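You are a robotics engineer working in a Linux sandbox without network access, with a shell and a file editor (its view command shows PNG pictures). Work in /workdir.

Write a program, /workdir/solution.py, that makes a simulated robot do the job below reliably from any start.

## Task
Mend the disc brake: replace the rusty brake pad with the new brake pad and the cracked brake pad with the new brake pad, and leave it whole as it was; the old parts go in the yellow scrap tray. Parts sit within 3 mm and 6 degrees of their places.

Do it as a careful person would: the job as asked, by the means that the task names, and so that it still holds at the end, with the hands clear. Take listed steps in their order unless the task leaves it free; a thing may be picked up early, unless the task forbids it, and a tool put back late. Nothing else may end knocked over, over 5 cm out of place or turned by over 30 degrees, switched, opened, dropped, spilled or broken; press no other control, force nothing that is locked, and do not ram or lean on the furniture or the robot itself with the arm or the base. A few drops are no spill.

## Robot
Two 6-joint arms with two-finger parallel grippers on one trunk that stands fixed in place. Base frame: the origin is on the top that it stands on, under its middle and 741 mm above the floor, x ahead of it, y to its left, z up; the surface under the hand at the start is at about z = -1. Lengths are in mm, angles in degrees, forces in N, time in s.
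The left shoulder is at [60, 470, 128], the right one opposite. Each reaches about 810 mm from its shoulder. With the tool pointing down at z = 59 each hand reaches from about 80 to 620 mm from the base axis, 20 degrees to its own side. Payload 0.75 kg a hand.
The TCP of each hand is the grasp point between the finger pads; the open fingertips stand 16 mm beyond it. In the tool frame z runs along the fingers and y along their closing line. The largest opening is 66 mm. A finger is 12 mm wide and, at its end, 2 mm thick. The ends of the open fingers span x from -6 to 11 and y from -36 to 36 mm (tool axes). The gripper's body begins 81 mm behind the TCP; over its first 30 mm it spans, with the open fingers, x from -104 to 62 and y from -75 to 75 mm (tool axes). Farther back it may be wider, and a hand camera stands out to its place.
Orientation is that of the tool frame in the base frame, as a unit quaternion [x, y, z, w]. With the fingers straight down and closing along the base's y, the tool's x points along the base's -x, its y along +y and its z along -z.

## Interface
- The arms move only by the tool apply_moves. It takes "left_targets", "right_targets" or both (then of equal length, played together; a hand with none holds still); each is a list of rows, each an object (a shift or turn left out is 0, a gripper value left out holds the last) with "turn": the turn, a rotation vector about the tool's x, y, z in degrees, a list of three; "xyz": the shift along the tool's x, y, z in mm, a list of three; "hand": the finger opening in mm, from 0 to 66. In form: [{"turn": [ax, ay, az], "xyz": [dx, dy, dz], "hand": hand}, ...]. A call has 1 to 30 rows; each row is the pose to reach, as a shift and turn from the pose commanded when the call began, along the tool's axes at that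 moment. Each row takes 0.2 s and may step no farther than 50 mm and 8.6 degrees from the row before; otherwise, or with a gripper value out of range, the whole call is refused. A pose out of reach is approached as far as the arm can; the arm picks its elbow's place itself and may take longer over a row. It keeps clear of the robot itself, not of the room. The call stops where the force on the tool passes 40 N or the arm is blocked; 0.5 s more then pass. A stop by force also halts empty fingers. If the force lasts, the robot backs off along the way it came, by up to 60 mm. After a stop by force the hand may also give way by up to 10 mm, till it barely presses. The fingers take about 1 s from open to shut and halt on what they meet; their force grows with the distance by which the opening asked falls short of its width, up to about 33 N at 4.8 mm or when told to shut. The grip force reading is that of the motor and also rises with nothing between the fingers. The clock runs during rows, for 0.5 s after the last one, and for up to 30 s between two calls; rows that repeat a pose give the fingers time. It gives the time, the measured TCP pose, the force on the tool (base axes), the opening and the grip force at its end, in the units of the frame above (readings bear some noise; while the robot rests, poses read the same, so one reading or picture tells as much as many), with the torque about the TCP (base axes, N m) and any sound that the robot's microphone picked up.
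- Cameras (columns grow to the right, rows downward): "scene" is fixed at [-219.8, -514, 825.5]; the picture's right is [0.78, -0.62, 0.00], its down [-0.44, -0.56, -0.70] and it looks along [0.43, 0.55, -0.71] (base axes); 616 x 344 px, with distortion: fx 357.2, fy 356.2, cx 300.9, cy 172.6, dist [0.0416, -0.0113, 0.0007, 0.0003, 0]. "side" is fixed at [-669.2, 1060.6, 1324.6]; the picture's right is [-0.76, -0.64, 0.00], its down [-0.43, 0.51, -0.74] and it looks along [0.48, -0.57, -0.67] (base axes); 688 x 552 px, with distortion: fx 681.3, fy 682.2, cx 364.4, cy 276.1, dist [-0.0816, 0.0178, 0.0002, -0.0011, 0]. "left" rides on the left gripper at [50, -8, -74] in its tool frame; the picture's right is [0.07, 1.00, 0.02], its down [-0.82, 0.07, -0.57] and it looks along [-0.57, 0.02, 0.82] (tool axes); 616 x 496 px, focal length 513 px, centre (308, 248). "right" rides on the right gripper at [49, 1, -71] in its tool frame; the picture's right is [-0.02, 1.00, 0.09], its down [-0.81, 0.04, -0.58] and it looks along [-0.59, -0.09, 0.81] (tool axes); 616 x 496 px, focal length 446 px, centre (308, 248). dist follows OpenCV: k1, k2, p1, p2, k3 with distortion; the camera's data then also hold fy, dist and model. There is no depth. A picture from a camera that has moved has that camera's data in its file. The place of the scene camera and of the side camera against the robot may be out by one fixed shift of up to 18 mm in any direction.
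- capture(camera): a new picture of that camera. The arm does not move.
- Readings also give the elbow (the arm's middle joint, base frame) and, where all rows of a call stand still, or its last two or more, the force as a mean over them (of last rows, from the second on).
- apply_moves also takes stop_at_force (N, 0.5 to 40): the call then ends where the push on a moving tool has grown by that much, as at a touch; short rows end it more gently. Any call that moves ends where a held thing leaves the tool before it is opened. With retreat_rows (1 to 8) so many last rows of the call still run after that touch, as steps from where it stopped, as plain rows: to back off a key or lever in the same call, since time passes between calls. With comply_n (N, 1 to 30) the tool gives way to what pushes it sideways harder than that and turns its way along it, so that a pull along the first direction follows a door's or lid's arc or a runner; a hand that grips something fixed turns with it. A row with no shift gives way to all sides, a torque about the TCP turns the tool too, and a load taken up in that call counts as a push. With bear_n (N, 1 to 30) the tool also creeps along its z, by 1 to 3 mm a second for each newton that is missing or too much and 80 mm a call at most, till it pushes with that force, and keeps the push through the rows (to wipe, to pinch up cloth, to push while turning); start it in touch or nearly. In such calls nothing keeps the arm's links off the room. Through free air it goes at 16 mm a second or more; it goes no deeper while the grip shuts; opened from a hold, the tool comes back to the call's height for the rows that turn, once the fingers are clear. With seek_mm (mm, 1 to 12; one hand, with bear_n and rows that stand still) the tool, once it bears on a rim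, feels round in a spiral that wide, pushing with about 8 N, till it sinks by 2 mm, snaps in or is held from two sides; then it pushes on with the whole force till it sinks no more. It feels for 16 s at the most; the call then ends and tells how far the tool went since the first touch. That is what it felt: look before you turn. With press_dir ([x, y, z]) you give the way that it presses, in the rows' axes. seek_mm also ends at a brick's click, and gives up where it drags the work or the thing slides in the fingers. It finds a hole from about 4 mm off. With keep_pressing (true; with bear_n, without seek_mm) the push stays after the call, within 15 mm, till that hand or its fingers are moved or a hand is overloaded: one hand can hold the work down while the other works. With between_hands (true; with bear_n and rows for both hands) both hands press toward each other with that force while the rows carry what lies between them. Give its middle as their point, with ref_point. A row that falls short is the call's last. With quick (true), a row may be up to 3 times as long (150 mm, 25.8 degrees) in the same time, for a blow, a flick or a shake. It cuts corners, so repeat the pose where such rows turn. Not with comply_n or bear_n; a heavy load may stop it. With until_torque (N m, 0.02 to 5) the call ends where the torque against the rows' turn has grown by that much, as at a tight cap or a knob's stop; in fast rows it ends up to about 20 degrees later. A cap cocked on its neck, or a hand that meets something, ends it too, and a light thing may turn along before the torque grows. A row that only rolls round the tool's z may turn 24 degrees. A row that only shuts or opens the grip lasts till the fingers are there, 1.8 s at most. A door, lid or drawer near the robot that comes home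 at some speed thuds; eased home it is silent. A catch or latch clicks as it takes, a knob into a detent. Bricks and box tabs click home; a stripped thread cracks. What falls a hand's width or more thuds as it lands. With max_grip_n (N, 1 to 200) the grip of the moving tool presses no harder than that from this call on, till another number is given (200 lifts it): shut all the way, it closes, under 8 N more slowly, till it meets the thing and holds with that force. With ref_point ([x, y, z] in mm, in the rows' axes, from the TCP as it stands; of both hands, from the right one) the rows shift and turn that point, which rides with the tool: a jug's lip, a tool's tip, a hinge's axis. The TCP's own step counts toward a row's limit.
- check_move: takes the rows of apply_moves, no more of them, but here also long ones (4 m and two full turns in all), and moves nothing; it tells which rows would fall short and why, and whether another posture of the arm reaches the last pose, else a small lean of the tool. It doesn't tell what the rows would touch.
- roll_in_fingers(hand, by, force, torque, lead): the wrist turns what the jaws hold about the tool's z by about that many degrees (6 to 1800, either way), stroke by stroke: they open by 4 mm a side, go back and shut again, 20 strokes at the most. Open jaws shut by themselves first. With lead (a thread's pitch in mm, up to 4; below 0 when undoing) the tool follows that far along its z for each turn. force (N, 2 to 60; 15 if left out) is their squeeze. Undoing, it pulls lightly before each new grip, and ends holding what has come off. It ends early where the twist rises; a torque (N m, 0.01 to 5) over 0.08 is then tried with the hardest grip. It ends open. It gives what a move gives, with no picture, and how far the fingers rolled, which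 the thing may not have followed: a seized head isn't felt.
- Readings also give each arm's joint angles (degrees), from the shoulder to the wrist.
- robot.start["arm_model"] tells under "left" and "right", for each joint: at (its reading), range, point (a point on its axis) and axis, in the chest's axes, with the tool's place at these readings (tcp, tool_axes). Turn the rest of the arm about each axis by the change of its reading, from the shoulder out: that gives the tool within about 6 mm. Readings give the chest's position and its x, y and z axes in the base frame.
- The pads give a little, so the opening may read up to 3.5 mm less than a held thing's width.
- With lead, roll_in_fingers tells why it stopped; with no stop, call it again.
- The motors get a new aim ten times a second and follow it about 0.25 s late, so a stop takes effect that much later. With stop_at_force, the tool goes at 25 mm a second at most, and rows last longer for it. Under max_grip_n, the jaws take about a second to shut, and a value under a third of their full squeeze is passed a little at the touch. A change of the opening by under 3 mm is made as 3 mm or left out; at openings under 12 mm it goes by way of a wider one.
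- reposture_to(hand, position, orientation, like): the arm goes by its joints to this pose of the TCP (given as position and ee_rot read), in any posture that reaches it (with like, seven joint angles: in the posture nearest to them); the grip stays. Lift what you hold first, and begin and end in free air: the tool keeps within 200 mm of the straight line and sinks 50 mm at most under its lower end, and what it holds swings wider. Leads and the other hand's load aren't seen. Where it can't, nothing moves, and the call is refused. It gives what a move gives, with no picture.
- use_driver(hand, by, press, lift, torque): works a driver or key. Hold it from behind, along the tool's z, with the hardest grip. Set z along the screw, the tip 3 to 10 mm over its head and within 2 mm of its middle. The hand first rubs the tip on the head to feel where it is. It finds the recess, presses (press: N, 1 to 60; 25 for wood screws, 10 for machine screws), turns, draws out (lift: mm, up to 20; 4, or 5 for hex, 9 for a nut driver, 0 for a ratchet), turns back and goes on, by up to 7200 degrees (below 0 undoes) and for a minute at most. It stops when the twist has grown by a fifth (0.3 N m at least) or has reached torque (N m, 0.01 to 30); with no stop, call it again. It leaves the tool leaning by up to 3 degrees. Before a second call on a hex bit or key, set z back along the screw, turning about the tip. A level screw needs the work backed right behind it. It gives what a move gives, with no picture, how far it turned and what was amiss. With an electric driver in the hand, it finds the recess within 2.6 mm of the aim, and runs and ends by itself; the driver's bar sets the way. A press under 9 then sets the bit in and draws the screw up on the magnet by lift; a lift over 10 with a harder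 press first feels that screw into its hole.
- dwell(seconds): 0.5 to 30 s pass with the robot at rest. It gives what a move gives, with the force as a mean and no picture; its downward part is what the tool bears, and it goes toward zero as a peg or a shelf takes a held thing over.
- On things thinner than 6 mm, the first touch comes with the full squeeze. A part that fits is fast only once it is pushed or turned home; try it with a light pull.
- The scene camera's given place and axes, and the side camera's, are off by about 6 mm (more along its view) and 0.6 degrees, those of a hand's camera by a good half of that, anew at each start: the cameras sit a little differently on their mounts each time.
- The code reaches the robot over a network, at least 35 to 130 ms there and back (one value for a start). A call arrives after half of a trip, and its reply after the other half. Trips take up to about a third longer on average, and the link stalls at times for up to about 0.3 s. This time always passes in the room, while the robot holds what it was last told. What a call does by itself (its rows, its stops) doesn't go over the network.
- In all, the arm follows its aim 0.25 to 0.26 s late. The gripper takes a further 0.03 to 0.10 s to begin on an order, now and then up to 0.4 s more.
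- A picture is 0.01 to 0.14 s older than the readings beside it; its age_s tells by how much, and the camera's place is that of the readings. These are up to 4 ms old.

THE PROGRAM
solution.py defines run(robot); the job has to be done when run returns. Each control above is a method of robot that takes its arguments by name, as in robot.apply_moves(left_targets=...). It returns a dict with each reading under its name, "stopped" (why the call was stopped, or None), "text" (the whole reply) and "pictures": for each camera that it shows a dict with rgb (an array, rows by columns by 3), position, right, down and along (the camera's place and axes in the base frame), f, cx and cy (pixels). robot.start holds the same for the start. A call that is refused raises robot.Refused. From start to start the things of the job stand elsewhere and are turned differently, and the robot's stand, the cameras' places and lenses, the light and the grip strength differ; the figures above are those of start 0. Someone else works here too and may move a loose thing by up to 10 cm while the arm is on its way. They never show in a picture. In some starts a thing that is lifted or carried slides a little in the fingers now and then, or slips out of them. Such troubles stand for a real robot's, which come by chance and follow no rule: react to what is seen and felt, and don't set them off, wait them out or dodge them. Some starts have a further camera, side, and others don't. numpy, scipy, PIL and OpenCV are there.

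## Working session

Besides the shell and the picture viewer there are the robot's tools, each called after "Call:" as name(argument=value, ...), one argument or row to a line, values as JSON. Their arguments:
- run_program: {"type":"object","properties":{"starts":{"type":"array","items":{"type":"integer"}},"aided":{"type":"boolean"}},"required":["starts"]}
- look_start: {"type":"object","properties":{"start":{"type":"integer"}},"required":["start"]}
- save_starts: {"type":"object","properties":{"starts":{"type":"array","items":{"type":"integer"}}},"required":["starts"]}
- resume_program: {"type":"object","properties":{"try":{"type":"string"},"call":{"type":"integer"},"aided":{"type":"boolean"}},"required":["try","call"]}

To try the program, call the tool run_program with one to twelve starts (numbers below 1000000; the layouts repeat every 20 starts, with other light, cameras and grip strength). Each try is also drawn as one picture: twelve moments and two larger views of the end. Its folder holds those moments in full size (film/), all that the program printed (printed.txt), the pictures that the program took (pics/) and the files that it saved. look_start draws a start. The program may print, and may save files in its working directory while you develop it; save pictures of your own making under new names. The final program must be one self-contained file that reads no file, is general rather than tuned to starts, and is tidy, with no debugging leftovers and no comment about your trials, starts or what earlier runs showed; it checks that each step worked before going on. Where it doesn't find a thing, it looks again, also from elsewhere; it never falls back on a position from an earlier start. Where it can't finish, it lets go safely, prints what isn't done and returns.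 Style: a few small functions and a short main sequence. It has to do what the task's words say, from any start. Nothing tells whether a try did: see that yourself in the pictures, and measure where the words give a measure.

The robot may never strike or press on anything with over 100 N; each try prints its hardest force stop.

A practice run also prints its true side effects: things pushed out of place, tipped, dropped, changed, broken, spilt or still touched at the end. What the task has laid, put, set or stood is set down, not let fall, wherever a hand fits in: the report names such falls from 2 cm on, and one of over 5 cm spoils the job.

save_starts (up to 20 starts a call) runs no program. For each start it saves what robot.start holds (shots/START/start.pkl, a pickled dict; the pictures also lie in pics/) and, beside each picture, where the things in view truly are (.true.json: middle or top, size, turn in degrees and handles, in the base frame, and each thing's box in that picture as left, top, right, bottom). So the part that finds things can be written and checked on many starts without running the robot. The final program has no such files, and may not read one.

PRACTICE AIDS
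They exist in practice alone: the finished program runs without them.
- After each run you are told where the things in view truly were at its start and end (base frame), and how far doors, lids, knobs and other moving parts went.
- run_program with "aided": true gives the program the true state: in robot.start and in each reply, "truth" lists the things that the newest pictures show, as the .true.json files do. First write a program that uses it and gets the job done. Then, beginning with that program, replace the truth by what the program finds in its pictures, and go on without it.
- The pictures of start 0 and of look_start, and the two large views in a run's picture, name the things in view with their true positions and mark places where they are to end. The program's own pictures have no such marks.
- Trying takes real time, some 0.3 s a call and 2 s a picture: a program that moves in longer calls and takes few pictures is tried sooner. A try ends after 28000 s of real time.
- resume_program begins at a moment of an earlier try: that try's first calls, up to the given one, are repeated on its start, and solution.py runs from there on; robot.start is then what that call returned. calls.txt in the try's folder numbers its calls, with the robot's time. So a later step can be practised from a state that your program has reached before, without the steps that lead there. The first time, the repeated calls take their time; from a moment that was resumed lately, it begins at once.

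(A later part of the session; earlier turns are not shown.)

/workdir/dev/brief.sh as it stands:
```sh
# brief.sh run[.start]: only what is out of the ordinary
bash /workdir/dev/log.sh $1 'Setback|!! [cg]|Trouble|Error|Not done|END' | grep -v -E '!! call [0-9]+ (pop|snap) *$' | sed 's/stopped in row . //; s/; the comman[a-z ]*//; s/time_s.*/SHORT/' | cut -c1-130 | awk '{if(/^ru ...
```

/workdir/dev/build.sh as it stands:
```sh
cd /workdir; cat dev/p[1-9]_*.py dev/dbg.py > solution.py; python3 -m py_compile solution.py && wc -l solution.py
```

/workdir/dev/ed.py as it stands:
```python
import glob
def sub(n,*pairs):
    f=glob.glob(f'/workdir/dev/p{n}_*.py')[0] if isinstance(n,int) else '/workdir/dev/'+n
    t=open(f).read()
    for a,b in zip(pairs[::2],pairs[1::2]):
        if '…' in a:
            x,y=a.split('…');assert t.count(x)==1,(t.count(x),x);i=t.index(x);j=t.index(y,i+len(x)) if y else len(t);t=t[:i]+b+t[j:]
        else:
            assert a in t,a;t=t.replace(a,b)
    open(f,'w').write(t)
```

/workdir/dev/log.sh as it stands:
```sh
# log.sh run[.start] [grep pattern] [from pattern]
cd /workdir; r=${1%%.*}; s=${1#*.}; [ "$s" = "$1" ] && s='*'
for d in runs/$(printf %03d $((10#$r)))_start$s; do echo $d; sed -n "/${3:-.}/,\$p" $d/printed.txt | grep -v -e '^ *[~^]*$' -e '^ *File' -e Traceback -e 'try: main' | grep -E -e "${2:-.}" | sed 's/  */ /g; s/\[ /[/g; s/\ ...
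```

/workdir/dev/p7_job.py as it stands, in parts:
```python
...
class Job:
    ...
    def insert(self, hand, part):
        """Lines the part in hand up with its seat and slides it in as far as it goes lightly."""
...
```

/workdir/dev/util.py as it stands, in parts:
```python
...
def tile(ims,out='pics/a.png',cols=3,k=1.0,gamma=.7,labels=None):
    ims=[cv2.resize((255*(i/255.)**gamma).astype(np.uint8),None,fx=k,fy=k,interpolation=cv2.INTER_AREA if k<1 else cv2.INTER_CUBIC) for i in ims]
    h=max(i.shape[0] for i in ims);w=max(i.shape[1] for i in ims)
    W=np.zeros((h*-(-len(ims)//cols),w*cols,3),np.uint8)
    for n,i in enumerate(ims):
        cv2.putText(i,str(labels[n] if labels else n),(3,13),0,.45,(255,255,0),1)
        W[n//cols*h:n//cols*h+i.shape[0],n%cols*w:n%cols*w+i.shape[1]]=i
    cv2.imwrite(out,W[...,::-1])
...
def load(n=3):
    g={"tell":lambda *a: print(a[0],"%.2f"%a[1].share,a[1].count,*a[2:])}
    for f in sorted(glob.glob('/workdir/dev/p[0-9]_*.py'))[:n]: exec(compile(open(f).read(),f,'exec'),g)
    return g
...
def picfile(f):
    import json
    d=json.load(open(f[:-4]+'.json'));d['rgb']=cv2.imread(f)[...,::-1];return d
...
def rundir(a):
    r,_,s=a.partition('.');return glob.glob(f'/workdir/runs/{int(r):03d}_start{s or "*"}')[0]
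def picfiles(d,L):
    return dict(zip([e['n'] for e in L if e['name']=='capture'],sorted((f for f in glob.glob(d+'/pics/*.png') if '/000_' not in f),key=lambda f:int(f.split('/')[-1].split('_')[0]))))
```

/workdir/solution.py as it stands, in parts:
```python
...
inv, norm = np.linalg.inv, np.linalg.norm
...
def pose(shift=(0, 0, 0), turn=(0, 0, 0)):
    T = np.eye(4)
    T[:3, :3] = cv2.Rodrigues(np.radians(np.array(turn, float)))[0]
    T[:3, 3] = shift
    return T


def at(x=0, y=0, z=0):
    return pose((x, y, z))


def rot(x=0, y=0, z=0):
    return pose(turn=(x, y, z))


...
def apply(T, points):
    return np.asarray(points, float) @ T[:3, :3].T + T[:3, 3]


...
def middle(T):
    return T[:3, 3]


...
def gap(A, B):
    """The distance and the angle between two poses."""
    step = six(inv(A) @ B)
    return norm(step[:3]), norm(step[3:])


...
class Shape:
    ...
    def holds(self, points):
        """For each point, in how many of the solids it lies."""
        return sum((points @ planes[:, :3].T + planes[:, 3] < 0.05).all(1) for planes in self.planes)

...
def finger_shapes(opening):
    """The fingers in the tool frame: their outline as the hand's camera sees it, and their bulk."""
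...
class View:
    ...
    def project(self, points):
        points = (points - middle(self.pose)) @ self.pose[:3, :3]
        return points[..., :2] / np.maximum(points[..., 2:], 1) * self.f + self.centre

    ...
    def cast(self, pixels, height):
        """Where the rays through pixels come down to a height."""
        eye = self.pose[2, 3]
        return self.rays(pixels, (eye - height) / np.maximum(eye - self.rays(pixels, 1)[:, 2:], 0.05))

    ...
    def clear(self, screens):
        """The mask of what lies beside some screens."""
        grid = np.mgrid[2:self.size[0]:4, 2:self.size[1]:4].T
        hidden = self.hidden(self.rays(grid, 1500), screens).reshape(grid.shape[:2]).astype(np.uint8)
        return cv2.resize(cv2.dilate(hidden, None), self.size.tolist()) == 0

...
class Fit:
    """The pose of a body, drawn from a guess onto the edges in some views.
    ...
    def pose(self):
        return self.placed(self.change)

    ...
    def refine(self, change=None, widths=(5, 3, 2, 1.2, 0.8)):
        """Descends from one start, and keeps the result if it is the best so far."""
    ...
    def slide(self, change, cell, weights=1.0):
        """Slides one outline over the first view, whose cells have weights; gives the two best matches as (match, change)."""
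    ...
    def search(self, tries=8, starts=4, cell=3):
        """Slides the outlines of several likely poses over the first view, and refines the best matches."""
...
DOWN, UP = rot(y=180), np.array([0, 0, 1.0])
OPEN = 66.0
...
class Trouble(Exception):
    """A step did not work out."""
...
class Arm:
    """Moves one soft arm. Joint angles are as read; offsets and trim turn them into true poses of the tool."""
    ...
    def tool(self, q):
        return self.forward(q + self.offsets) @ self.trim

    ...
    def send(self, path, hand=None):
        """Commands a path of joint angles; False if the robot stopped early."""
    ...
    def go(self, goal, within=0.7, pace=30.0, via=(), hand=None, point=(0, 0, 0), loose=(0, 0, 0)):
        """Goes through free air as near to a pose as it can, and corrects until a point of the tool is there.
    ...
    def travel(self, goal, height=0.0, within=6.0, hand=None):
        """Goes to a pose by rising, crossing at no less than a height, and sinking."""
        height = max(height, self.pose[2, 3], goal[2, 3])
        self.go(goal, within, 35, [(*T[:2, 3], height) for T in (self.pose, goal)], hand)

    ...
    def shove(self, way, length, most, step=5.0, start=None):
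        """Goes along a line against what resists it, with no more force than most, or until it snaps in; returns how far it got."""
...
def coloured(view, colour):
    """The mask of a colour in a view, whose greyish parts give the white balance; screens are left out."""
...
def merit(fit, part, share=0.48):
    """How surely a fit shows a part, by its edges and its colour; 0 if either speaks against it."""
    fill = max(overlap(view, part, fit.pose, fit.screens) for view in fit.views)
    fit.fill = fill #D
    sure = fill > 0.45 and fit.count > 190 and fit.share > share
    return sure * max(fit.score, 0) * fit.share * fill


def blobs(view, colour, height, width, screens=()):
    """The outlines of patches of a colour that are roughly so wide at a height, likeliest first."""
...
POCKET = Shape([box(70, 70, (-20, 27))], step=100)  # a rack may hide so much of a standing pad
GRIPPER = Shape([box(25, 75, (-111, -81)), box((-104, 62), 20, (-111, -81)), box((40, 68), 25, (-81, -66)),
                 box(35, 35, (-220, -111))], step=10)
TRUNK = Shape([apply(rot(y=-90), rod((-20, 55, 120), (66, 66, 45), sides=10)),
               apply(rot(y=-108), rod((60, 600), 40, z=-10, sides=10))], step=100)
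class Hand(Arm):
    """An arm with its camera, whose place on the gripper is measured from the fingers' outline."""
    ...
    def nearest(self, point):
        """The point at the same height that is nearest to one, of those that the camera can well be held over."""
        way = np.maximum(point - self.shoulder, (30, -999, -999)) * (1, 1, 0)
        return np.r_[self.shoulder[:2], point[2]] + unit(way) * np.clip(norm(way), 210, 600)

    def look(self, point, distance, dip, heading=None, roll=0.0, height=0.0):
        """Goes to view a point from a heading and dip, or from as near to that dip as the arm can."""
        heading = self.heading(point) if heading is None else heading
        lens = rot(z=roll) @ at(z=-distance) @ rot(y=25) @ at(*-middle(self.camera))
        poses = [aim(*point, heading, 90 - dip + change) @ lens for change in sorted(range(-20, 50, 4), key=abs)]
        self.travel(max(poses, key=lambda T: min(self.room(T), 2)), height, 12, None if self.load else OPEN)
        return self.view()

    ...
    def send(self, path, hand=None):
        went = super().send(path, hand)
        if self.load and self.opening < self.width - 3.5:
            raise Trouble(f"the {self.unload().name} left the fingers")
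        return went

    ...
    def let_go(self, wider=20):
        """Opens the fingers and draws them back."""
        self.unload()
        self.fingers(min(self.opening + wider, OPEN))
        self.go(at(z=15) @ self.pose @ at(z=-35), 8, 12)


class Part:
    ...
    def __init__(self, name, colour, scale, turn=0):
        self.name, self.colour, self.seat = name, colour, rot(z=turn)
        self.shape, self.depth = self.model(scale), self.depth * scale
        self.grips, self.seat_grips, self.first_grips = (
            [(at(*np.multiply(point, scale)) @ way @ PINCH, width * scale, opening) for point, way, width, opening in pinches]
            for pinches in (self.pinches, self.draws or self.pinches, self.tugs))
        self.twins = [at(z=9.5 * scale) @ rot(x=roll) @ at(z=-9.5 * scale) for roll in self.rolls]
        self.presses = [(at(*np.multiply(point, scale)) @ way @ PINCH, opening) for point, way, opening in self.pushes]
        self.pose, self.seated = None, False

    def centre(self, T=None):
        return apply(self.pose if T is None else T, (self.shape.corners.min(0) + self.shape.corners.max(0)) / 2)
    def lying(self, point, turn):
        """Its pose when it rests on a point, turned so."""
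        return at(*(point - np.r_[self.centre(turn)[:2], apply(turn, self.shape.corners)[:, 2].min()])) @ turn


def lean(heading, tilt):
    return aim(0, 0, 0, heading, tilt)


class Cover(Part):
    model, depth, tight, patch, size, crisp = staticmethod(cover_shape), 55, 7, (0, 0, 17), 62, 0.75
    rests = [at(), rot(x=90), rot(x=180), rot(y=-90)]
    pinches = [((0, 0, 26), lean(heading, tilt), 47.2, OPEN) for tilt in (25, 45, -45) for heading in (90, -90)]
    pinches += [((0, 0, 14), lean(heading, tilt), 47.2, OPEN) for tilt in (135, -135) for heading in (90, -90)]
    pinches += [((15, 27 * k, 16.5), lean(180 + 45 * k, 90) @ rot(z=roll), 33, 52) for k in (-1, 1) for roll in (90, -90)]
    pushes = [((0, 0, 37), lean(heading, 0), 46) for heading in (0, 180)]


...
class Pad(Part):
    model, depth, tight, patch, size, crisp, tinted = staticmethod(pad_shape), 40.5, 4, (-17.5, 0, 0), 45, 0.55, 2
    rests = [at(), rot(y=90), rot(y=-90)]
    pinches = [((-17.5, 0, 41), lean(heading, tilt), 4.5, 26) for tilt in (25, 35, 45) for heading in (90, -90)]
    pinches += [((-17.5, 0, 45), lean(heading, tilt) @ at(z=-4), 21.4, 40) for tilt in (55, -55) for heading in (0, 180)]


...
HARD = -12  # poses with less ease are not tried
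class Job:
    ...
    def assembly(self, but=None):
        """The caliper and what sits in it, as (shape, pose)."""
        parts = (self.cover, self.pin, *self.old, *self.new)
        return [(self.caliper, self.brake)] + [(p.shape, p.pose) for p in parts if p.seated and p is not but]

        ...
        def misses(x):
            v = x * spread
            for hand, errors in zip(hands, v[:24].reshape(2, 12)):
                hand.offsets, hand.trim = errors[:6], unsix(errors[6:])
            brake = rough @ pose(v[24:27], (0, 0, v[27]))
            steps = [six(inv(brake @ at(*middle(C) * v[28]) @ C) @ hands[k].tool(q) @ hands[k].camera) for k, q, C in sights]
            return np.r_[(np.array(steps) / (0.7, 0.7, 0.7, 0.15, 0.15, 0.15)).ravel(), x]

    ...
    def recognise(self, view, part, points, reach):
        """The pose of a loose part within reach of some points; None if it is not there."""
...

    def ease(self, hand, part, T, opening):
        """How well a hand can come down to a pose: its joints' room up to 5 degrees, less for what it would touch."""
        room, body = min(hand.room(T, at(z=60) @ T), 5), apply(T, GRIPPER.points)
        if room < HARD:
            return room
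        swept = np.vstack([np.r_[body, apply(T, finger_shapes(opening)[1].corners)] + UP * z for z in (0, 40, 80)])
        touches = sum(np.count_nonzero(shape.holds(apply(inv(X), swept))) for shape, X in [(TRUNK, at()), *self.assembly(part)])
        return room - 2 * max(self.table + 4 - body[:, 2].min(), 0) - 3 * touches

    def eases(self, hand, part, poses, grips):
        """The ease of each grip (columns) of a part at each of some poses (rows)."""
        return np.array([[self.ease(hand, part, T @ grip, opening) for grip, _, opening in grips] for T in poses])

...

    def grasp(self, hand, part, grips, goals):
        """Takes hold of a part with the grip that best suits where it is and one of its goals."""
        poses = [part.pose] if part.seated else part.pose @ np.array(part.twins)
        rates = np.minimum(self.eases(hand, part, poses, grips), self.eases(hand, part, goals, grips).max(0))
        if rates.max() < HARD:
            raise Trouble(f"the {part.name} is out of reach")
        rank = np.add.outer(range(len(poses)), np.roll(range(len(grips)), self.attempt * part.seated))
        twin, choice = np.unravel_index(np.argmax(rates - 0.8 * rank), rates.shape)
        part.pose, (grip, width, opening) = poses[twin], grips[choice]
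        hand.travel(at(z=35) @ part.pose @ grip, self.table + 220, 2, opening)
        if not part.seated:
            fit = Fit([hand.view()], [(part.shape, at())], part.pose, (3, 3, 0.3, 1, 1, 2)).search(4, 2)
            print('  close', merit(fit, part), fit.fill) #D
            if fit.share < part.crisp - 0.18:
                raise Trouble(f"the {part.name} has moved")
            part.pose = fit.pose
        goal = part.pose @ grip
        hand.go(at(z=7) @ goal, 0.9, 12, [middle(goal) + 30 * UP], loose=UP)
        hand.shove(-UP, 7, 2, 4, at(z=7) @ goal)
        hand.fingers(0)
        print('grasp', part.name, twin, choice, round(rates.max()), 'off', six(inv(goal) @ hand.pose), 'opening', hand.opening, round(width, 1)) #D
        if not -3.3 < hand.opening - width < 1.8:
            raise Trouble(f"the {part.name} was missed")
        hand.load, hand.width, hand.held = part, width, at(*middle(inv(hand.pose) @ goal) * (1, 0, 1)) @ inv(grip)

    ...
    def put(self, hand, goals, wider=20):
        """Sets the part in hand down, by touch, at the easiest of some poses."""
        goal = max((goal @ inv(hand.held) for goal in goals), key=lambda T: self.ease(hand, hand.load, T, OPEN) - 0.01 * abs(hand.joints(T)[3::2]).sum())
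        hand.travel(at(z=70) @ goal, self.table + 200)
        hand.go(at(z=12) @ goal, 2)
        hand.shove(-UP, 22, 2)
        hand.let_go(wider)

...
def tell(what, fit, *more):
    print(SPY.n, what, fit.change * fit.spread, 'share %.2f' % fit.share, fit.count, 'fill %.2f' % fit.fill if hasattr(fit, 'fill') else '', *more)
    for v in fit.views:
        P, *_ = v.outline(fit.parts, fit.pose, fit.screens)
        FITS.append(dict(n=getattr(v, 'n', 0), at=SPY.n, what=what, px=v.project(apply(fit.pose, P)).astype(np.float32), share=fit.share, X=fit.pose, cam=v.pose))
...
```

```bash
cd /workdir; bash dev/log.sh 23.19 | grep -n -B14 -A8 -e 'Setback' | cut -c1-200 | head -70; bash dev/log.sh 23.7 | grep -B6 -A4 -e 'blocked' | cut -c1-200
```

```text
10-26 survey [0.9 0 0.1 0.4 0.6 0.5] share 0.90 1214 
11-28 survey [-4.1 -2 -0.5 -0.7 0.1 0] share 0.82 1030 
12-survey [-1 -0.2 -0.4 2.8 0.7 1.2 0 -0.2 0 -0.3 -0.1 0 -0.2 -0.3 0.3 0.3 -0.4 -0.9 -0.2 -0 -0.1 0.2 -0.2 -0 -10.6 -3.2 9.4 -1.7 -0] rms [0.2 0.8 0.4 0.3 0.6 0.3 0.3 0.4 0.2 0.4]
13-brake [324.4 3.8 127 0 0 -0.3] s 0.9669 table -4.459212441750694
14-34 anchor [0.1 0.2 0 -0 0 0] share 0.80 1262 
15-0.0/4.8 1.4/6.8 
16-grasp pad cover 0 0 5 off [0.4 -0.5 -0.4 0 0.3 -0] opening 45.1 45.6
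17- !! call 42 pop 
18-0.0/4.4 0.3/7.3 1.4/12.1 1.5/16.0 2.1/21.0 2.1/26.3 1.9/30.3 2.4/37.7 1.2/43.3 0.9/48.8 0.6/54.0 0.5/61.2 1.2/64.6 0.0/6.0 0.0/11.1 0.0/11.6 2.0/11.9 2.0/11.9 
19-72 anchor [0.1 0.1 -0.2 0 -0 0] share 0.77 1346 
20-0.0/4.3 0.7/7.9 
21-grasp pad pin 0 1 5 off [1.3 -0.4 0.8 0.6 0.1 -0.2] opening 14.3 15.7
22-0.0/0.1 1.4/0.2 2.8/0.2 4.3/0.2 5.7/0.1 7.2/0.0 8.7/0.1 10.1/0.1 11.5/0.2 12.9/0.4 14.3/4.7 14.5/9.7 14.6/15.4 0.0/5.7 1.5/10.6 
23-grasp pad pin 0 0 5 off [0.3 0.8 2.5 -0.3 -0.1 -0.1] opening 12.1 7.0
24:Setback: the pad pin was missed.
25- at call 103
26-109 anchor [-0.4 -0 -0.8 -0.1 0.1 -0.1] share 0.80 911 
27-111 anchor [0.9 -1.5 0.9 -0.2 0 0.2] share 0.78 826 
28-111 inspect [-2.8 -0.2 0.4 0 0.4 0.5] share 0.67 797 fill 0.88 pad pin [-14.9 0.2 0.1 0 0.4 0.5]
29-116 anchor [0.3 -0 0.2 -0 -0 -0.1] share 0.73 1380 
30-0.0/4.6 0.8/8.7 
31-grasp pad pin 0 0 5 off [-0.7 -0.5 0.7 0 -0.5 -0.1] opening 7.0 7.0
32-0.0/0.1 1.4/0.1 2.9/0.1 4.3/0.1 5.8/0.1 7.2/0.1 8.6/0.2 10.1/0.3 11.5/0.2 12.9/0.3 14.4/0.3 15.8/10.5 14.3/11.3 
--
124-508 anchor [0.3 -0.7 -0.1 -0.4 -0.1 -0.2] share 0.77 1139 
125-508 sight [-1.7 0 0.4 0.2 -0.8 -0.7] share 0.81 371 
126- sight [-0.4 2.3 76.6 0.2 -0.5 0.4] 0.81 0.99
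127-515 anchor [-0.4 0.7 -0 0.4 0.1 0.2] share 0.79 1129 
128-517 anchor [0.5 -0.7 0.2 -0.4 -0.1 -0.2] share 0.76 1101 
129-517 sight [1.5 0.1 -0.4 0 0.1 0.1] share 0.82 652 
130- sight [0.1 -0.5 58.8 0.1 0.1 -0.4] 0.82 0.98
131-0.0/2.3 0.0/6.4 0.2/9.6 0.0/16.4 0.0/22.8 0.0/27.7 0.0/33.8 0.0/38.7 0.1/44.2 0.0/49.5 0.0/51.7 1.5/51.8 4.1/51.8 6.7/51.9 8.0/51.9 8.0/51.9 
132-541 anchor [-0.4 0.5 -0.2 0.3 0.1 0.2] share 0.78 772 
133-543 anchor [0.4 -0.6 -0 -0.4 -0.1 -0.2] share 0.74 782 
134-543 sight [0.2 0.1 0.3 0.1 -0.6 -0.2] share 0.85 511 
135- sight [0.3 0.3 1.3 0.8 -0.6 -0.1] 0.85 0.91
136- !! beyond range [62 51.1 11.6 -2.7 116.9 -119.8]
137- !! slack 555 [-0.7 -2.5 3.5 0.4 -1.4 0]
138:Setback: the right arm was stopped.
139- at call 555
140- !! beyond range [62 49.2 11.6 -2.3 118.3 -119.7]
141-562 anchor [-0.1 0.4 0 0.4 -0 0.2] share 0.59 1239 
142-564 anchor [0.1 -0.5 -0 -0.3 0 -0.3] share 0.56 1155 
143-564 inspect [0.1 0.3 1.4 0.4 -0.1 -0] share 0.82 604 fill 0.88 pad cover [0.1 0.4 1.4 0.4 -0.1 -0]
144-567 anchor [-0.5 0.4 0.5 0 0.2 0.2] share 0.81 1238 
145- !! go left [-1.1 -1.8 4.9] 0.6523330669918844
146-0.0/0.5 0.6/4.1 1.3/8.1 
 !! call 44 pop 
0.0/5.1 0.0/9.5 0.4/11.9 2.0/18.7 0.9/21.8 2.0/28.6 0.9/32.8 1.4/37.6 1.5/43.7 0.9/49.9 0.1/52.6 1.6/58.7 0.9/64.8 0.0/4.3 0.7/9.9 0.1/12.4 2.0/13.2 2.0/13.2 2.0/13.1 
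76 anchor [0.2 0.1 -0.3 0 -0 0] share 0.81 1165 
0.0/6.8 
grasp pad pin 0 0 5 off [1 -0.5 -0.4 1.1 0.6 -0.3] opening 16.2 16.8
0.0/0.1 1.4/0.1 2.9/0.1 4.4/0.0 5.9/0.0 7.4/0.0 8.9/0.2 10.3/0.1 11.8/0.1 13.3/0.1 14.8/0.1 16.3/0.1 17.7/1.2 18.9/8.1 18.3/8.2 19.8/12.9 20.6/12.9 
 !! call 102 stopped in row 2 (right hand): the arm was blocked; the commanded pose is now the measured 
 !! slack 102 [7.5 -0.9 0.6 5 0.1 -0.1]
22.0/13.6 23.5/19.7 0.0/2.0 0.6/5.9 2.0/8.8 
grasp pad pin 0 0 5 off [0.4 -0.8 0.4 0.1 0.2 0.2] opening 7.1 7.1
0.0/0.1 1.6/0.0 3.3/-0.0 5.0/-0.1 6.7/-0.1 8.3/-0.1 10.0/-0.1 11.7/-0.0 13.3/-0.0 15.0/-0.0 16.7/0.3 18.2/4.7 18.4/8.8 
```

```bash
cd /workdir; cat dev/util.py dev/fits.py dev/caps.py; for s in 1 2 15 18; do bash dev/log.sh 23.$s 'recognise.*new' | head -4; done
```

```text
import numpy as np,cv2,pickle
np.set_printoptions(precision=2,suppress=True,linewidth=170)
def tile(ims,out='pics/a.png',cols=3,k=1.0,gamma=.7,labels=None):
    ims=[cv2.resize((255*(i/255.)**gamma).astype(np.uint8),None,fx=k,fy=k,interpolation=cv2.INTER_AREA if k<1 else cv2.INTER_CUBIC) for i in ims]
    h=max(i.shape[0] for i in ims);w=max(i.shape[1] for i in ims)
    W=np.zeros((h*-(-len(ims)//cols),w*cols,3),np.uint8)
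    for n,i in enumerate(ims):
        cv2.putText(i,str(labels[n] if labels else n),(3,13),0,.45,(255,255,0),1)
        W[n//cols*h:n//cols*h+i.shape[0],n%cols*w:n%cols*w+i.shape[1]]=i
    cv2.imwrite(out,W[...,::-1])
import glob,os
def load(n=3):
    g={"tell":lambda *a: print(a[0],"%.2f"%a[1].share,a[1].count,*a[2:])}
    for f in sorted(glob.glob('/workdir/dev/p[0-9]_*.py'))[:n]: exec(compile(open(f).read(),f,'exec'),g)
    return g
def draw(view,items,k=1,crop=None,gamma=1):
    im=(255*(view.rgb/255.)**gamma).astype(np.uint8)
    im=cv2.resize(im,None,fx=k,fy=k,interpolation=cv2.INTER_CUBIC)
    for n,(parts,X,scr) in enumerate(items):
        P,*_=view.outline(parts,X,scr)
        for u,v in (view.project(P@X[:3,:3].T+X[:3,3])+.5)*k-.5:
            cv2.circle(im,(int(round(u)),int(round(v))),0 if k<1.9 else 1,[(0,255,0),(0,255,255),(255,255,0),(255,0,255)][n%4],-1)
    if crop: im=im[int(crop[1]*k):int(crop[3]*k),int(crop[0]*k):int(crop[2]*k)]
    return im
def mk(p,R):
    T=np.eye(4);T[:3,:3]=R;T[:3,3]=p;return T
def picfile(f):
    import json
    d=json.load(open(f[:-4]+'.json'));d['rgb']=cv2.imread(f)[...,::-1];return d
def bundle(g,items,keys,widths=(5,4,3,2,1.5,1,1,.8),prior=2.0):
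    """items: (fit, builder). adjusts g['D'][keys] and the fits."""
    D=g['D'];ap=g['apply'];cache={}
    for width in widths:
        H=np.eye(len(keys))/prior**2;b=np.zeros(len(keys));back=[];cache={}
        for f,build in items:
            if build not in cache:
                base=build();ds=[]
                for k in keys:
                    D[k]+=.01;ds.append([(ap(T,s.corners)-ap(T0,s0.corners))/.01 for (s,T),(s0,T0) in zip(build(),base)]);D[k]-=.01
                cache[build]=base,ds
            f.parts,ds=cache[build];v=f.views[0];X=f.pose
            P,W=v.outline(f.parts,X,f.screens);ids=v.ids
            if len(P)<10: back.append(None);continue
            n=v.normals(X,P,W);px,sl=f.slopes(v,f.change,P);A=np.einsum('nc,nck->nk',n,sl)
            C=np.zeros((len(P),len(keys)))
            for kk in range(len(keys)):
                dP=np.zeros_like(P)
                for m,(s,T) in enumerate(f.parts):
                    sel=ids[:,0]==m;ijt=s.ijt[ids[sel,1]];d=ds[kk][m]
                    dP[sel]=d[ijt[:,0].astype(int)]*(1-ijt[:,2:])+d[ijt[:,1].astype(int)]*ijt[:,2:]
                C[:,kk]=((v.project(ap(X,P+.01*dP))-px)*n).sum(1)/.01
            where,clear=v.crossings(px,n,int(3*width+2));pull=clear*np.exp(-.5*(where/width)**2)
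            w=pull.max(1)/(1+width**2);r=(pull*where).sum(1)/(pull.sum(1)+1e-9)
            AA=A.T@(A*w[:,None])+np.eye(6);AC=A.T@(C*w[:,None]);Ar=A.T@(w*r)-f.change
            H+=C.T@(C*w[:,None])-AC.T@np.linalg.solve(AA,AC);b+=C.T@(w*r)-AC.T@np.linalg.solve(AA,Ar);back.append((AA,AC,Ar))
            f.share=(pull.max(1)>.2).mean()
        d=np.linalg.solve(H,b)
        for k,x in zip(keys,d):D[k]+=x
        for (f,_),bk in zip(items,back):
            if bk: f.change=f.change+np.linalg.solve(bk[0],bk[2]-bk[1]@d)
    print(', '.join(f'{k}={D[k]:.2f}(±{s:.2f})' for k,s in zip(keys,np.sqrt(np.diag(np.linalg.inv(H))))))
def setD(D,keys):
    import re
    t=open('/workdir/dev/p2_shapes.py').read();a=t.index('D = dict(');b=t.index('\n\n',a);blk=t[a:b]
    for k in keys: blk=re.sub(r'(?<![a-z0-9])'+k+r'=[-0-9.]+',f'{k}={D[k]:.2f}',blk)
    open('/workdir/dev/p2_shapes.py','w').write(t[:a]+blk+t[b:])
def rundir(a):
    r,_,s=a.partition('.');return glob.glob(f'/workdir/runs/{int(r):03d}_start{s or "*"}')[0]
def picfiles(d,L):
    return dict(zip([e['n'] for e in L if e['name']=='capture'],sorted((f for f in glob.glob(d+'/pics/*.png') if '/000_' not in f),key=lambda f:int(f.split('/')[-1].split('_')[0]))))
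import sys;sys.path.insert(0,'dev')
from util import *
# fits.py run cols scale [what or picture numbers...]   (scale>1.4: crops round the fit)
d=rundir(sys.argv[1]);k=float(sys.argv[3]);sel=sys.argv[4:]
L,F=pickle.load(open(d+'/log.pkl','rb'));ims=[];lab=[]
files=dict(zip([e['n'] for e in L if e['name']=='capture'],sorted((f for f in glob.glob(d+'/pics/*.png') if '/000_' not in f),key=lambda f:int(f.split('/')[-1].split('_')[0]))))
for f in F:
    if not f['n'] or (sel and f['what'] not in sel and str(f['n']) not in sel):continue
    im=cv2.imread(files[f['n']])[...,::-1]
    im=cv2.resize(im,None,fx=k,fy=k,interpolation=cv2.INTER_AREA if k<1 else cv2.INTER_CUBIC).copy()
    px=(f['px']+.5)*k-.5
    for u,v in px: cv2.circle(im,(int(round(u)),int(round(v))),0,(0,255,0),-1)
    if k>1.4 and len(px):
        c=np.clip(px.mean(0),200,np.array(im.shape[1::-1])-200).astype(int);im=im[c[1]-200:c[1]+200,c[0]-200:c[0]+200]
    ims.append(im);lab.append(f"{f['n']} {f['what']} {f['share']:.2f}")
tile(ims,cols=int(sys.argv[2]),labels=lab)
import sys;sys.path.insert(0,'dev')
from util import *
# caps.py run cols scale from to
d=rundir(sys.argv[1]);L,F=pickle.load(open(d+'/log.pkl','rb'));P=picfiles(d,L)
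ns=[n for n in P if int(sys.argv[4])<=n<=int(sys.argv[5])]
tile([picfile(P[n])['rgb'] for n in ns],cols=int(sys.argv[2]),k=float(sys.argv[3]),labels=ns)
runs/023_start1
246 recognise [-3.6 -3.5 0.4 -0.2 -0.1 5.7] share 0.82 381 fill 0.79 new rear pad 120 [264.2 -263.7 42.6] [0 -0 1.]
316 recognise [10.1 -33.4 1 -0.2 -0.1 -4.8] share 0.74 391 fill 0.85 new front pad 98 [232.7 -289.1 43.2] [0 -0 1.]
runs/023_start2
251 recognise [10.6 0.5 3.8 0.9 -0.2 -0.5] share 0.93 291 fill 0.82 new rear pad 126 [121.6 -332.2 47.7] [-0 0 1.]
276 recognise [3.4 -4.3 2.3 0.1 0 -0.1] share 0.91 278 fill 0.96 new rear pad 144 [175.3 -347.1 46.2] [-0 0 1.]
337 recognise [21.7 39.8 0.9 -1.1 2.4 0.2] share 0.31 484 fill 0.58 new front pad 0 [236.2 -246.4 6.2] [-1 -0 0.]
runs/023_start15
252 recognise [-2.7 -3 1.7 -0.1 -0.1 -1.3] share 0.84 385 fill 0.95 new rear pad 159 [276.6 -278.7 48.3] [0 -0 1.]
322 recognise [4.5 4.2 1.4 0.3 -0.6 -5.4] share 0.83 195 fill 0.72 new front pad 59 [354.4 -270.4 47.9] [0 0 1.]
runs/023_start18
244 recognise [5.8 -1.9 2.4 -0 -0.2 -4.7] share 0.84 405 fill 0.92 new rear pad 175 [195.1 -372.2 48.2] [0 -0 1.]
303 recognise [3 -8.4 1.4 -0.1 -0.3 8.1] share 0.77 256 fill 0.96 new front pad 78 [230.9 -391.3 47.3] [0 -0 1.]
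```

```bash
cd /workdir; cat > /tmp/v.py <<'E'
import sys;sys.path.insert(0,'dev')
from util import *
ims=[];lab=[]
for r,ns in (('23.1',(246,316)),('23.2',(251,276,337)),('23.15',(252,322)),('23.18',(244,303))):
    d=rundir(r);L,F=pickle.load(open(d+'/log.pkl','rb'));P=picfiles(d,L)
    for n in ns: ims.append(picfile(P[n])['rgb']);lab.append(f'{r} {n}')
tile(ims,cols=3,k=.8,labels=lab)
E
python3 /tmp/v.py
```

```text
(no output)
```

View /workdir/pics/a.png

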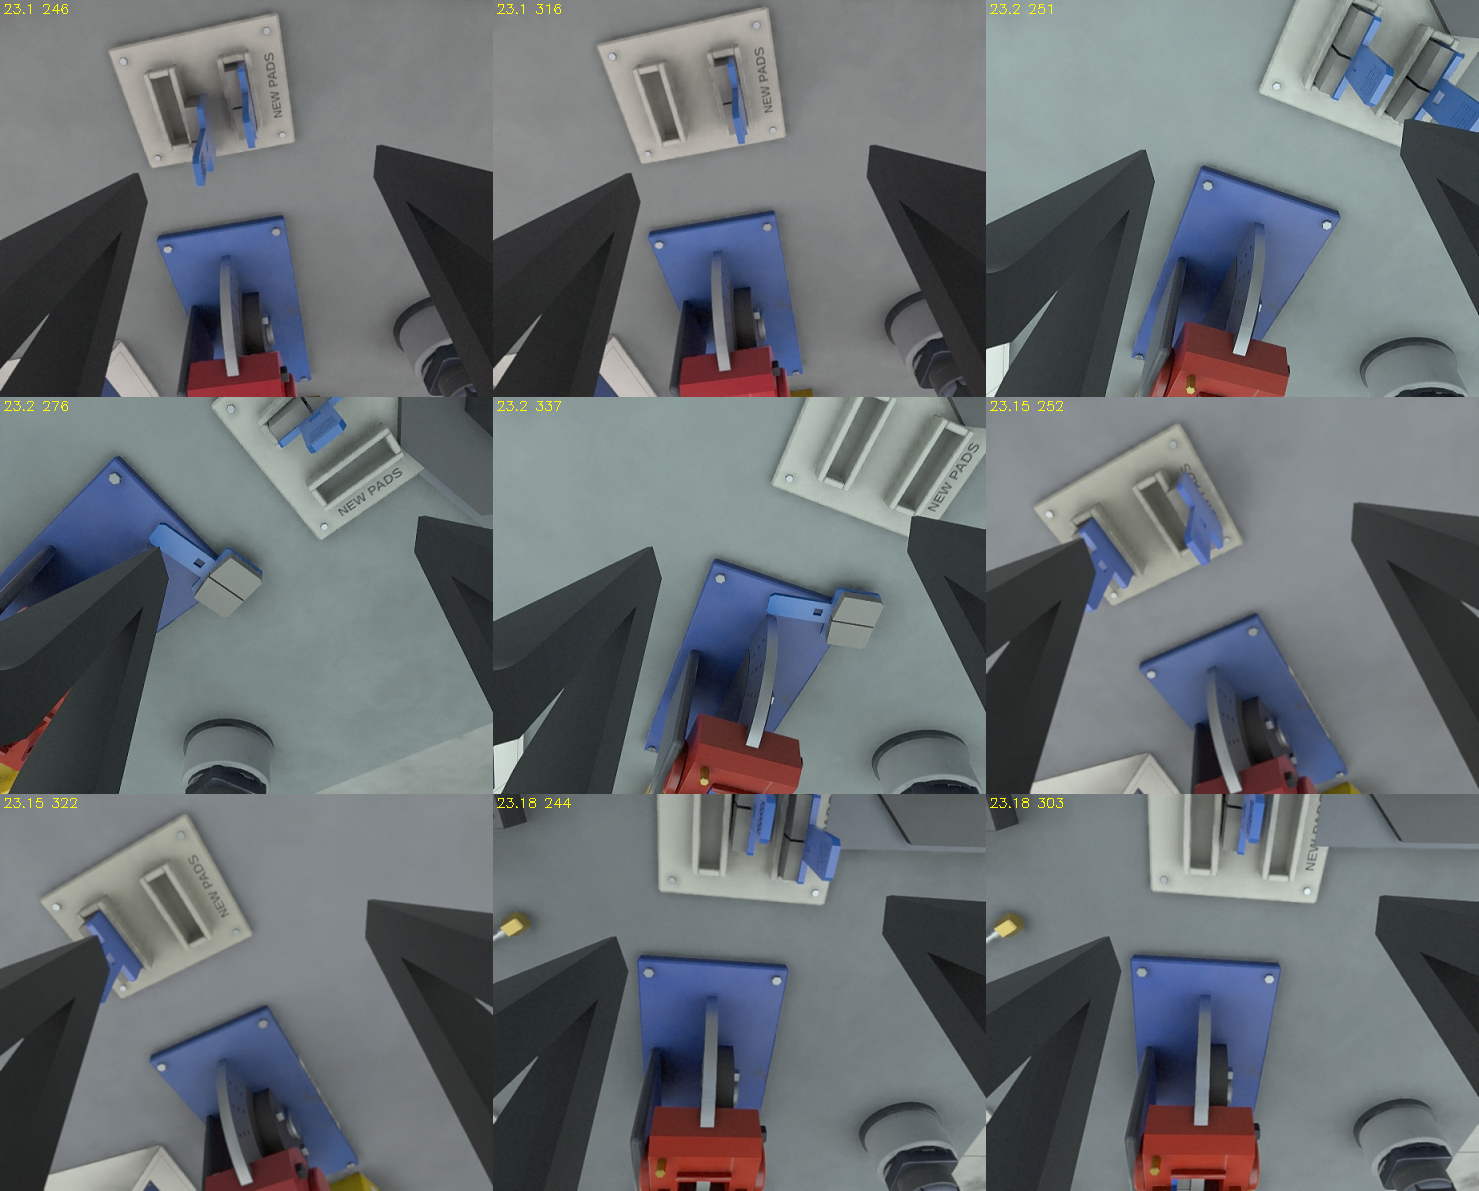

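```bash
cd /workdir; mkdir -p old/v5; cp dev/p*.py old/v5/; cd dev; cat > /tmp/e.py <<'E'
from ed import sub
sub(6,'''        self.pose, self.seated = None, False

    def centre''','''        self.pose, self.seated, self.misses = None, False, []

    def centre''',
'''    pinches += [((0, 0, 14), lean(heading, tilt), 47.2, OPEN) for tilt in (135, -135) for heading in (90, -90)]
''','''    pinches += [((0, 0, 14), lean(heading, tilt), 47.2, OPEN) for tilt in (135, -135, 90, -90, 180, 0) for heading in (90, -90)]
''',
'''    pinches += [((15, 27 * k, 16.5), lean(180 + 45 * k, 90) @ rot(z=roll), 33, 52) for k in (-1, 1) for roll in (90, -90)]
''','''    pinches += [((15, 27 * k, 16.5), lean(180 + 45 * k, 90) @ rot(z=roll), 33, 52) for k in (-1, 1, 0) for roll in (90, -90)]
''',
'''    pinches += [((-17.5, 0, 45), lean(heading, tilt) @ at(z=-4), 21.4, 40) for tilt in (55, -55) for heading in (0, 180)]
''','''    pinches += [((-17.5, 0, 40), lean(heading, tilt) @ at(z=-2), 21.4, 40) for tilt in (55, -55) for heading in (0, 180)]
    pinches += [((-12.7, 0, -18), lean(heading, tilt), 54, OPEN) for tilt in (90, -90, 65, -65, 115, -115) for heading in (0, 180)]
    pinches += [((-17.5, 0, 14), lean(heading, tilt) @ at(z=-2), 21.4, 40) for tilt in (90, -90) for heading in (0, 180)]
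    pinches += [((-12.7, 0, -22), lean(heading, tilt), 14.1, 34) for tilt in (90, -90, 150, -150) for heading in (90, -90)]
''')
sub(7,'    def recognise(…    def side_views','''    def recognise(self, view, part, points, floor, reach, tilt=0):
        """The fit of a loose part that lies on a floor, within reach of some points, with about that tilt; None if it is not there."""
        weights = 0.3 + 0.7 * np.float32(cv2.dilate(coloured(view, part.colour), np.ones((15, 15), np.uint8))[::3, ::3] > 0)
        changes = np.random.default_rng(0).normal(size=(tilt // 2 + 1, 6)) * (0, 0, 0.5, 1, 1, 1) * (tilt > 0)
        spread, fits = (reach / 2.5, reach / 2.5, 4 + tilt / 2, max(tilt, 6), max(tilt, 6), 6), []
        for rest in part.rests:
            height = apply(part.lying(UP * (floor + 1), rest), part.patch)[2]
            for place in view.cast(view.project(np.array(points)), height):
                screens, matches = [(self.caliper, self.brake @ at(z=-5)), *self.assembly()[1:]], []
                screens += [(POCKET, at(*place[:2], self.table))] if height > floor + 38.5 else []
                for yaw in range(0, 360, 15):
                    fit = Fit([view], [(part.shape, at())], at(*place) @ rot(z=yaw) @ rest @ inv(at(*part.patch)), spread, screens=screens)
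                    matches += [(*match, fit) for change in changes for match in fit.slide(change, 3, weights)]
                fits += [fit.refine(change, (7, 5, 3, 2, 1.2, 0.8)) for _, change, fit in sorted(matches, key=lambda m: -m[0])[:4 + tilt // 3]]
        taken = [p.centre() for p in (*self.old, *self.new) if p.seated and p.colour == part.colour]
        fits = [fit for fit in fits if all(norm(part.centre(fit.pose) - centre) > 15 for centre in taken)]
        merits = [merit(fit, part, part.crisp) * (1 if part.pose is None else 1 - gap(fit.pose, part.pose)[1] / 2000) for fit in fits]
        if fits: fit = fits[np.argmax(merits)] if any(merits) else max(fits, key=lambda f: f.score); tell('recognise', fit, part.name, reach, tilt, 'merit', round(max(merits)), part.centre(fit.pose), fit.pose[2, :3]) #D
        return fits[np.argmax(merits)] if any(merits) else None

    def find(self, hand, part):
        """Looks for a loose part where it was last, and then round about."""
        last = (hand.shoulder + middle(self.brake)) / 2 + (70, -30, 0) if part.pose is None else part.centre()
        top = apply(self.brake, (0, 0, 25))
        for k, step in enumerate([(0, 0), (0, 0), (-170, 0), (0, -170), (170, 0), (0, 170)]):
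            spot = hand.nearest(np.r_[last[:2] + step, self.table + 20])
            view = hand.look(spot, 410 if k or norm((spot - top)[:2]) < 150 else 300, 72 if k else 66, height=self.table + 230)
            patches = [points.mean(0) for points in blobs(view, part.colour, spot[2], part.size, self.assembly())]
            likely = sorted((p for p in patches if norm(p - spot) < 220), key=lambda p: norm(p - spot))[:3] + [spot]
            grid = spot + np.mgrid[-110:111:110, -110:111:110, :1].reshape(3, -1).T
            for where in ((likely, self.table, 40), (grid, self.table, 75), (likely, self.table + 10, 50, 22), ([top], top[2] - 10, 60, 22)):
                fit = self.recognise(view, part, *where)
                if fit:
                    part.pose, part.seen = fit.pose, fit
                    return
        raise Trouble(f"the {part.name} was not found")

''',
'    def ease(…    def eases','''    def ease(self, hand, part, T, opening):
        """How well a hand can come down to a pose: its joints' room up to 5 degrees, less for what it would touch."""
        body, fingers = apply(T, GRIPPER.points), apply(T, finger_shapes(opening)[1].points)
        low = max(self.table + 4 - body[:, 2].min(), self.table - 4 - fingers[:, 2].min(), 0)
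        room = HARD - 1 if low > 9 else min(hand.room(T, at(z=60) @ T), 5) - 2 * low
        if room < HARD:
            return room
        swept = np.vstack([np.r_[body, fingers[::3]] + UP * z for z in (0, 40, 80)])
        parked = [(p.shape, p.pose) for p in (self.cover, self.pin) if not p.seated and p is not part]
        return room - 3 * sum(np.count_nonzero(shape.holds(apply(inv(X), swept))) for shape, X in [(TRUNK, at()), *self.assembly(part), *parked])

''',
'        rank = np.add.outer…        hand.fingers(0)','''        doubts = [0.1 * k + sum(1 + 3 * (grip is g) + 2 * (width == w) for g, w in part.misses) for k, (grip, width, _) in enumerate(grips)]
        twin, choice = np.unravel_index(np.argmax(rates - np.add.outer(0.8 * np.arange(len(poses)), doubts)), rates.shape)
        part.pose, (grip, width, opening) = poses[twin], grips[choice]
        hand.travel(at(z=35) @ part.pose @ grip, self.table + 220, 2, opening)
        if not part.seated:
            self.look_closer(hand, part)
        goal = part.pose @ grip
        part.misses.append((grip, width))
        hand.go(at(z=30) @ goal, 1.5)
        if hand.shove(-UP, 21, 3, 7, at(z=30) @ goal) < 19:
            raise Trouble(f"something is in the way to the {part.name}")
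        hand.go(at(z=7) @ goal, 0.9, 12, loose=UP)
        hand.shove(-UP, 7, 2, 4, at(z=7) @ goal)
''',
'''        hand.load, hand.width, hand.held = part, width''','''        part.misses.pop()
        hand.load, hand.width, hand.held = part, width''',
'''    def grasp(self''','''    def look_closer(self, hand, part):
        """Measures a loose part again, from right above it."""
        view, body, screens = hand.view(), [(part.shape, at())], part.seen.screens
        both = Fit([view, *part.seen.views], body, part.pose, (3, 3, 3, 3, 3, 3), screens=screens).search(4, 2)
        fit = Fit([view], body, both.pose, (3, 3, 0.3, 1, 1, 2), screens=screens).search(4, 2)
        print('  close', merit(fit, part), fit.fill, part.centre(fit.pose)) #D
        if fit.share < part.crisp - 0.18:
            raise Trouble(f"the {part.name} has moved")
        part.pose = fit.pose

    def grasp(self''',
'''        hand.travel(at(z=70) @ goal, self.table + 200)
''','''        passing = norm(np.linspace(hand.pose, goal, 20)[:, :2, 3] - self.brake[:2, 3], axis=1).min() < 110
        hand.travel(at(z=70) @ goal, self.table + (280 if passing else 200))
''')
E
PYTHONPATH=. python3 /tmp/e.py; cat > inject.py <<'E'
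# test aid: lets parts go during a carry, to exercise the recovery
PLAN = {}
_send = Hand.send
def _inject(self, path, hand=None):
    if self.load and self.load.name in PLAN:
        pts = np.array([middle(self.pose)] + [middle(self.tool(q - self.lag.mean(0))) for q in path]); d = np.cumsum(norm(np.diff(pts, axis=0), axis=1))
        if len(path) > 2 and not self.load.seated:
            if d[-1] > PLAN[self.load.name]:
                cut = int(np.searchsorted(d, PLAN.pop(self.load.name))) + 3
                path = (list(path) + [path[-1]] * 3)[:cut]; plain = self.robot.apply_moves; wide = min(self.opening + 16, 66)
                def patched(**kw):
                    for r in kw[self.side + '_targets'][-3:]: r['hand'] = wide
                    return plain(**kw)
                self.robot.apply_moves = patched
                Arm.send(self, path); del self.robot.apply_moves
                path = [path[-1]]; Arm.send(self, path * 5, 0)
                print('  !! call', self.robot.n, 'INJECTED', self.load.name, middle(self.pose).round())
            else: PLAN[self.load.name] -= d[-1]
    return _send(self, path, hand)
Hand.send = _inject
_persist = Job.persist
def _p(self, step, hand, part):
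    global RNG
    if 'RNG' not in globals(): RNG = np.random.default_rng(int(self.robot.start['pictures']['left']['rgb'].sum()) + SALT)
    PLAN.clear()
    if any(w in step.__name__ + ' ' + part.name for w in DROPS): PLAN[part.name] = RNG.uniform(*SPAN)
    print('  !! call', self.robot.n, '==', step.__name__, part.name)
    try: _persist(self, step, hand, part)
    except Trouble as t:
        print('Trouble', t)
        if hand.load: hand.let_go()
Job.persist = _p
SALT, SPAN, DROPS = 0, (20, 170), ('pad',)
E
cd ..; sed -i 's/++n<14/++n<44/' dev/brief.sh; bash dev/build.sh; cat dev/inject.py >> solution.py
```

```text
1183 solution.py
```

Call:
run_program(
  starts=[22,25,28,31],
  aided=true,
)

```text
start 22: the program ran to its end; ended at 1865 s after 950 calls; force stops 0; side effects: brake old0 was dropped, not set down; brake old1 was dropped, not set down; picture: runs/024_start22/film.png
truly, at the start (base frame, mm): new brake pad middle [118.0, -339.0, 47.0], turned -105.0 degrees; new brake pad middle [172.0, -353.0, 47.0], turned -105.0 degrees; pad pin middle [221.0, -97.0, 135.0], turned -105.0 degrees; pad cover middle [231.0, -100.0, 142.0], turned -105.0 degrees; rusty brake pad middle [220.0, -97.0, 133.0], turned -105.0 degrees; cracked brake pad middle [243.0, -103.0, 133.0], turned 75.0 degrees; yellow scrap tray top [270.0, 185.0, -2.0], turned -110.0 degrees; scrap tray middle [270.0, 185.0, 10.0], turned -110.0 degrees; hydraulic fluid bottle middle [628.0, -245.0, 94.0], turned -39.0 degrees
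truly, at the end (base frame, mm): new brake pad middle [118.0, -339.0, 47.0], turned -105.0 degrees; new brake pad middle [422.0, -219.0, 1.0], turned -66.0 degrees; pad pin middle [43.0, 39.0, -1.0], turned -71.0 degrees; pad cover middle [589.0, -377.0, 10.0], turned -7.0 degrees; rusty brake pad middle [118.0, 125.0, 1.0], turned -150.0 degrees; cracked brake pad middle [247.0, -83.0, 139.0], turned 69.0 degrees; yellow scrap tray top [271.0, 192.0, -2.0], turned -112.0 degrees; scrap tray middle [271.0, 192.0, 10.0], turned -112.0 degrees; hydraulic fluid bottle middle [628.0, -245.0, 94.0], turned -39.0 degrees

start 25: the program ran to its end; ended at 1845 s after 868 calls; force stops 0; side effects: brake old0 was dropped, not set down; brake old1 was dropped, not set down; picture: runs/024_start25/film.png
truly, at the start (base frame, mm): new brake pad middle [176.0, -358.0, 52.0], turned -99.0 degrees; new brake pad middle [233.0, -368.0, 52.0], turned -99.0 degrees; pad pin middle [255.0, -108.0, 144.0], turned -99.0 degrees; pad cover middle [265.0, -109.0, 151.0], turned -99.0 degrees; rusty brake pad middle [253.0, -107.0, 141.0], turned -99.0 degrees; cracked brake pad middle [278.0, -111.0, 141.0], turned 81.0 degrees; yellow scrap tray top [294.0, 150.0, 1.0], turned -103.0 degrees; hydraulic fluid bottle middle [660.0, -329.0, 101.0], turned -129.0 degrees; scrap tray middle [294.0, 150.0, 14.0], turned -103.0 degrees
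truly, at the end (base frame, mm):

start 28: the program ran to its end; ended at 2283 s after 1192 calls; force stops 1, the hardest at 49 N; side effects: brake old0 was dropped, not set down; picture: runs/024_start28/film.png
truly, at the start (base frame, mm): new brake pad middle [304.0, -230.0, 52.0], turned -83.0 degrees; new brake pad middle [364.0, -223.0, 52.0], turned -83.0 degrees; pad pin middle [311.0, 33.0, 147.0], turned -83.0 degrees; pad cover middle [322.0, 34.0, 154.0], turned -83.0 degrees; rusty brake pad middle [309.0, 33.0, 144.0], turned -83.0 degrees; cracked brake pad middle [335.0, 36.0, 144.0], turned 97.0 degrees; yellow scrap tray top [261.0, 312.0, -1.0], turned -79.0 degrees; scrap tray middle [261.0, 312.0, 13.0], turned -79.0 degrees; leaflet middle [507.0, 387.0, 126.0], turned -91.0 degrees
truly, at the end (base frame, mm): new brake pad middle [310.0, 32.0, 144.0], turned -83.0 degrees; new brake pad middle [336.0, 37.0, 144.0], turned 97.0 degrees; pad pin middle [52.0, -5.0, 1.0], turned 90.0 degrees; pad cover middle [5.0, -201.0, 20.0], turned -110.0 degrees; rusty brake pad middle [181.0, 523.0, 2.0], turned 37.0 degrees; cracked brake pad middle [218.0, 313.0, 6.0], turned -175.0 degrees; yellow scrap tray top [253.0, 301.0, -1.0], turned -85.0 degrees; scrap tray middle [253.0, 301.0, 13.0], turned -85.0 degrees; leaflet middle [507.0, 387.0, 126.0], turned -91.0 degrees

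start 31: the program ran to its end; ended at 2763 s after 1935 calls; force stops 0; side effects: brake old0 was dropped, not set down; picture: runs/024_start31/film.png
truly, at the start (base frame, mm): new brake pad middle [246.0, -322.0, 54.0], turned -93.0 degrees; new brake pad middle [304.0, -326.0, 54.0], turned -93.0 degrees; pad pin middle [298.0, -65.0, 145.0], turned -93.0 degrees; pad cover middle [309.0, -66.0, 152.0], turned -93.0 degrees; rusty brake pad middle [297.0, -65.0, 142.0], turned -93.0 degrees; cracked brake pad middle [322.0, -66.0, 142.0], turned 87.0 degrees; yellow scrap tray top [308.0, 229.0, 3.0], turned -93.0 degrees; scrap tray middle [308.0, 229.0, 16.0], turned -93.0 degrees
truly, at the end (base frame, mm): new brake pad middle [112.0, -247.0, 26.0], turned 170.0 degrees; new brake pad middle [295.0, -86.0, 148.0], turned 92.0 degrees; pad pin middle [49.0, 49.0, 4.0], turned 33.0 degrees; pad cover middle [203.0, 75.0, 23.0], turned 157.0 degrees; rusty brake pad middle [339.0, 281.0, 10.0], turned 111.0 degrees; cracked brake pad middle [320.0, -87.0, 148.0], turned 93.0 degrees; yellow scrap tray top [309.0, 234.0, 3.0], turned -92.0 degrees; scrap tray middle [309.0, 234.0, 16.0], turned -92.0 degrees
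```

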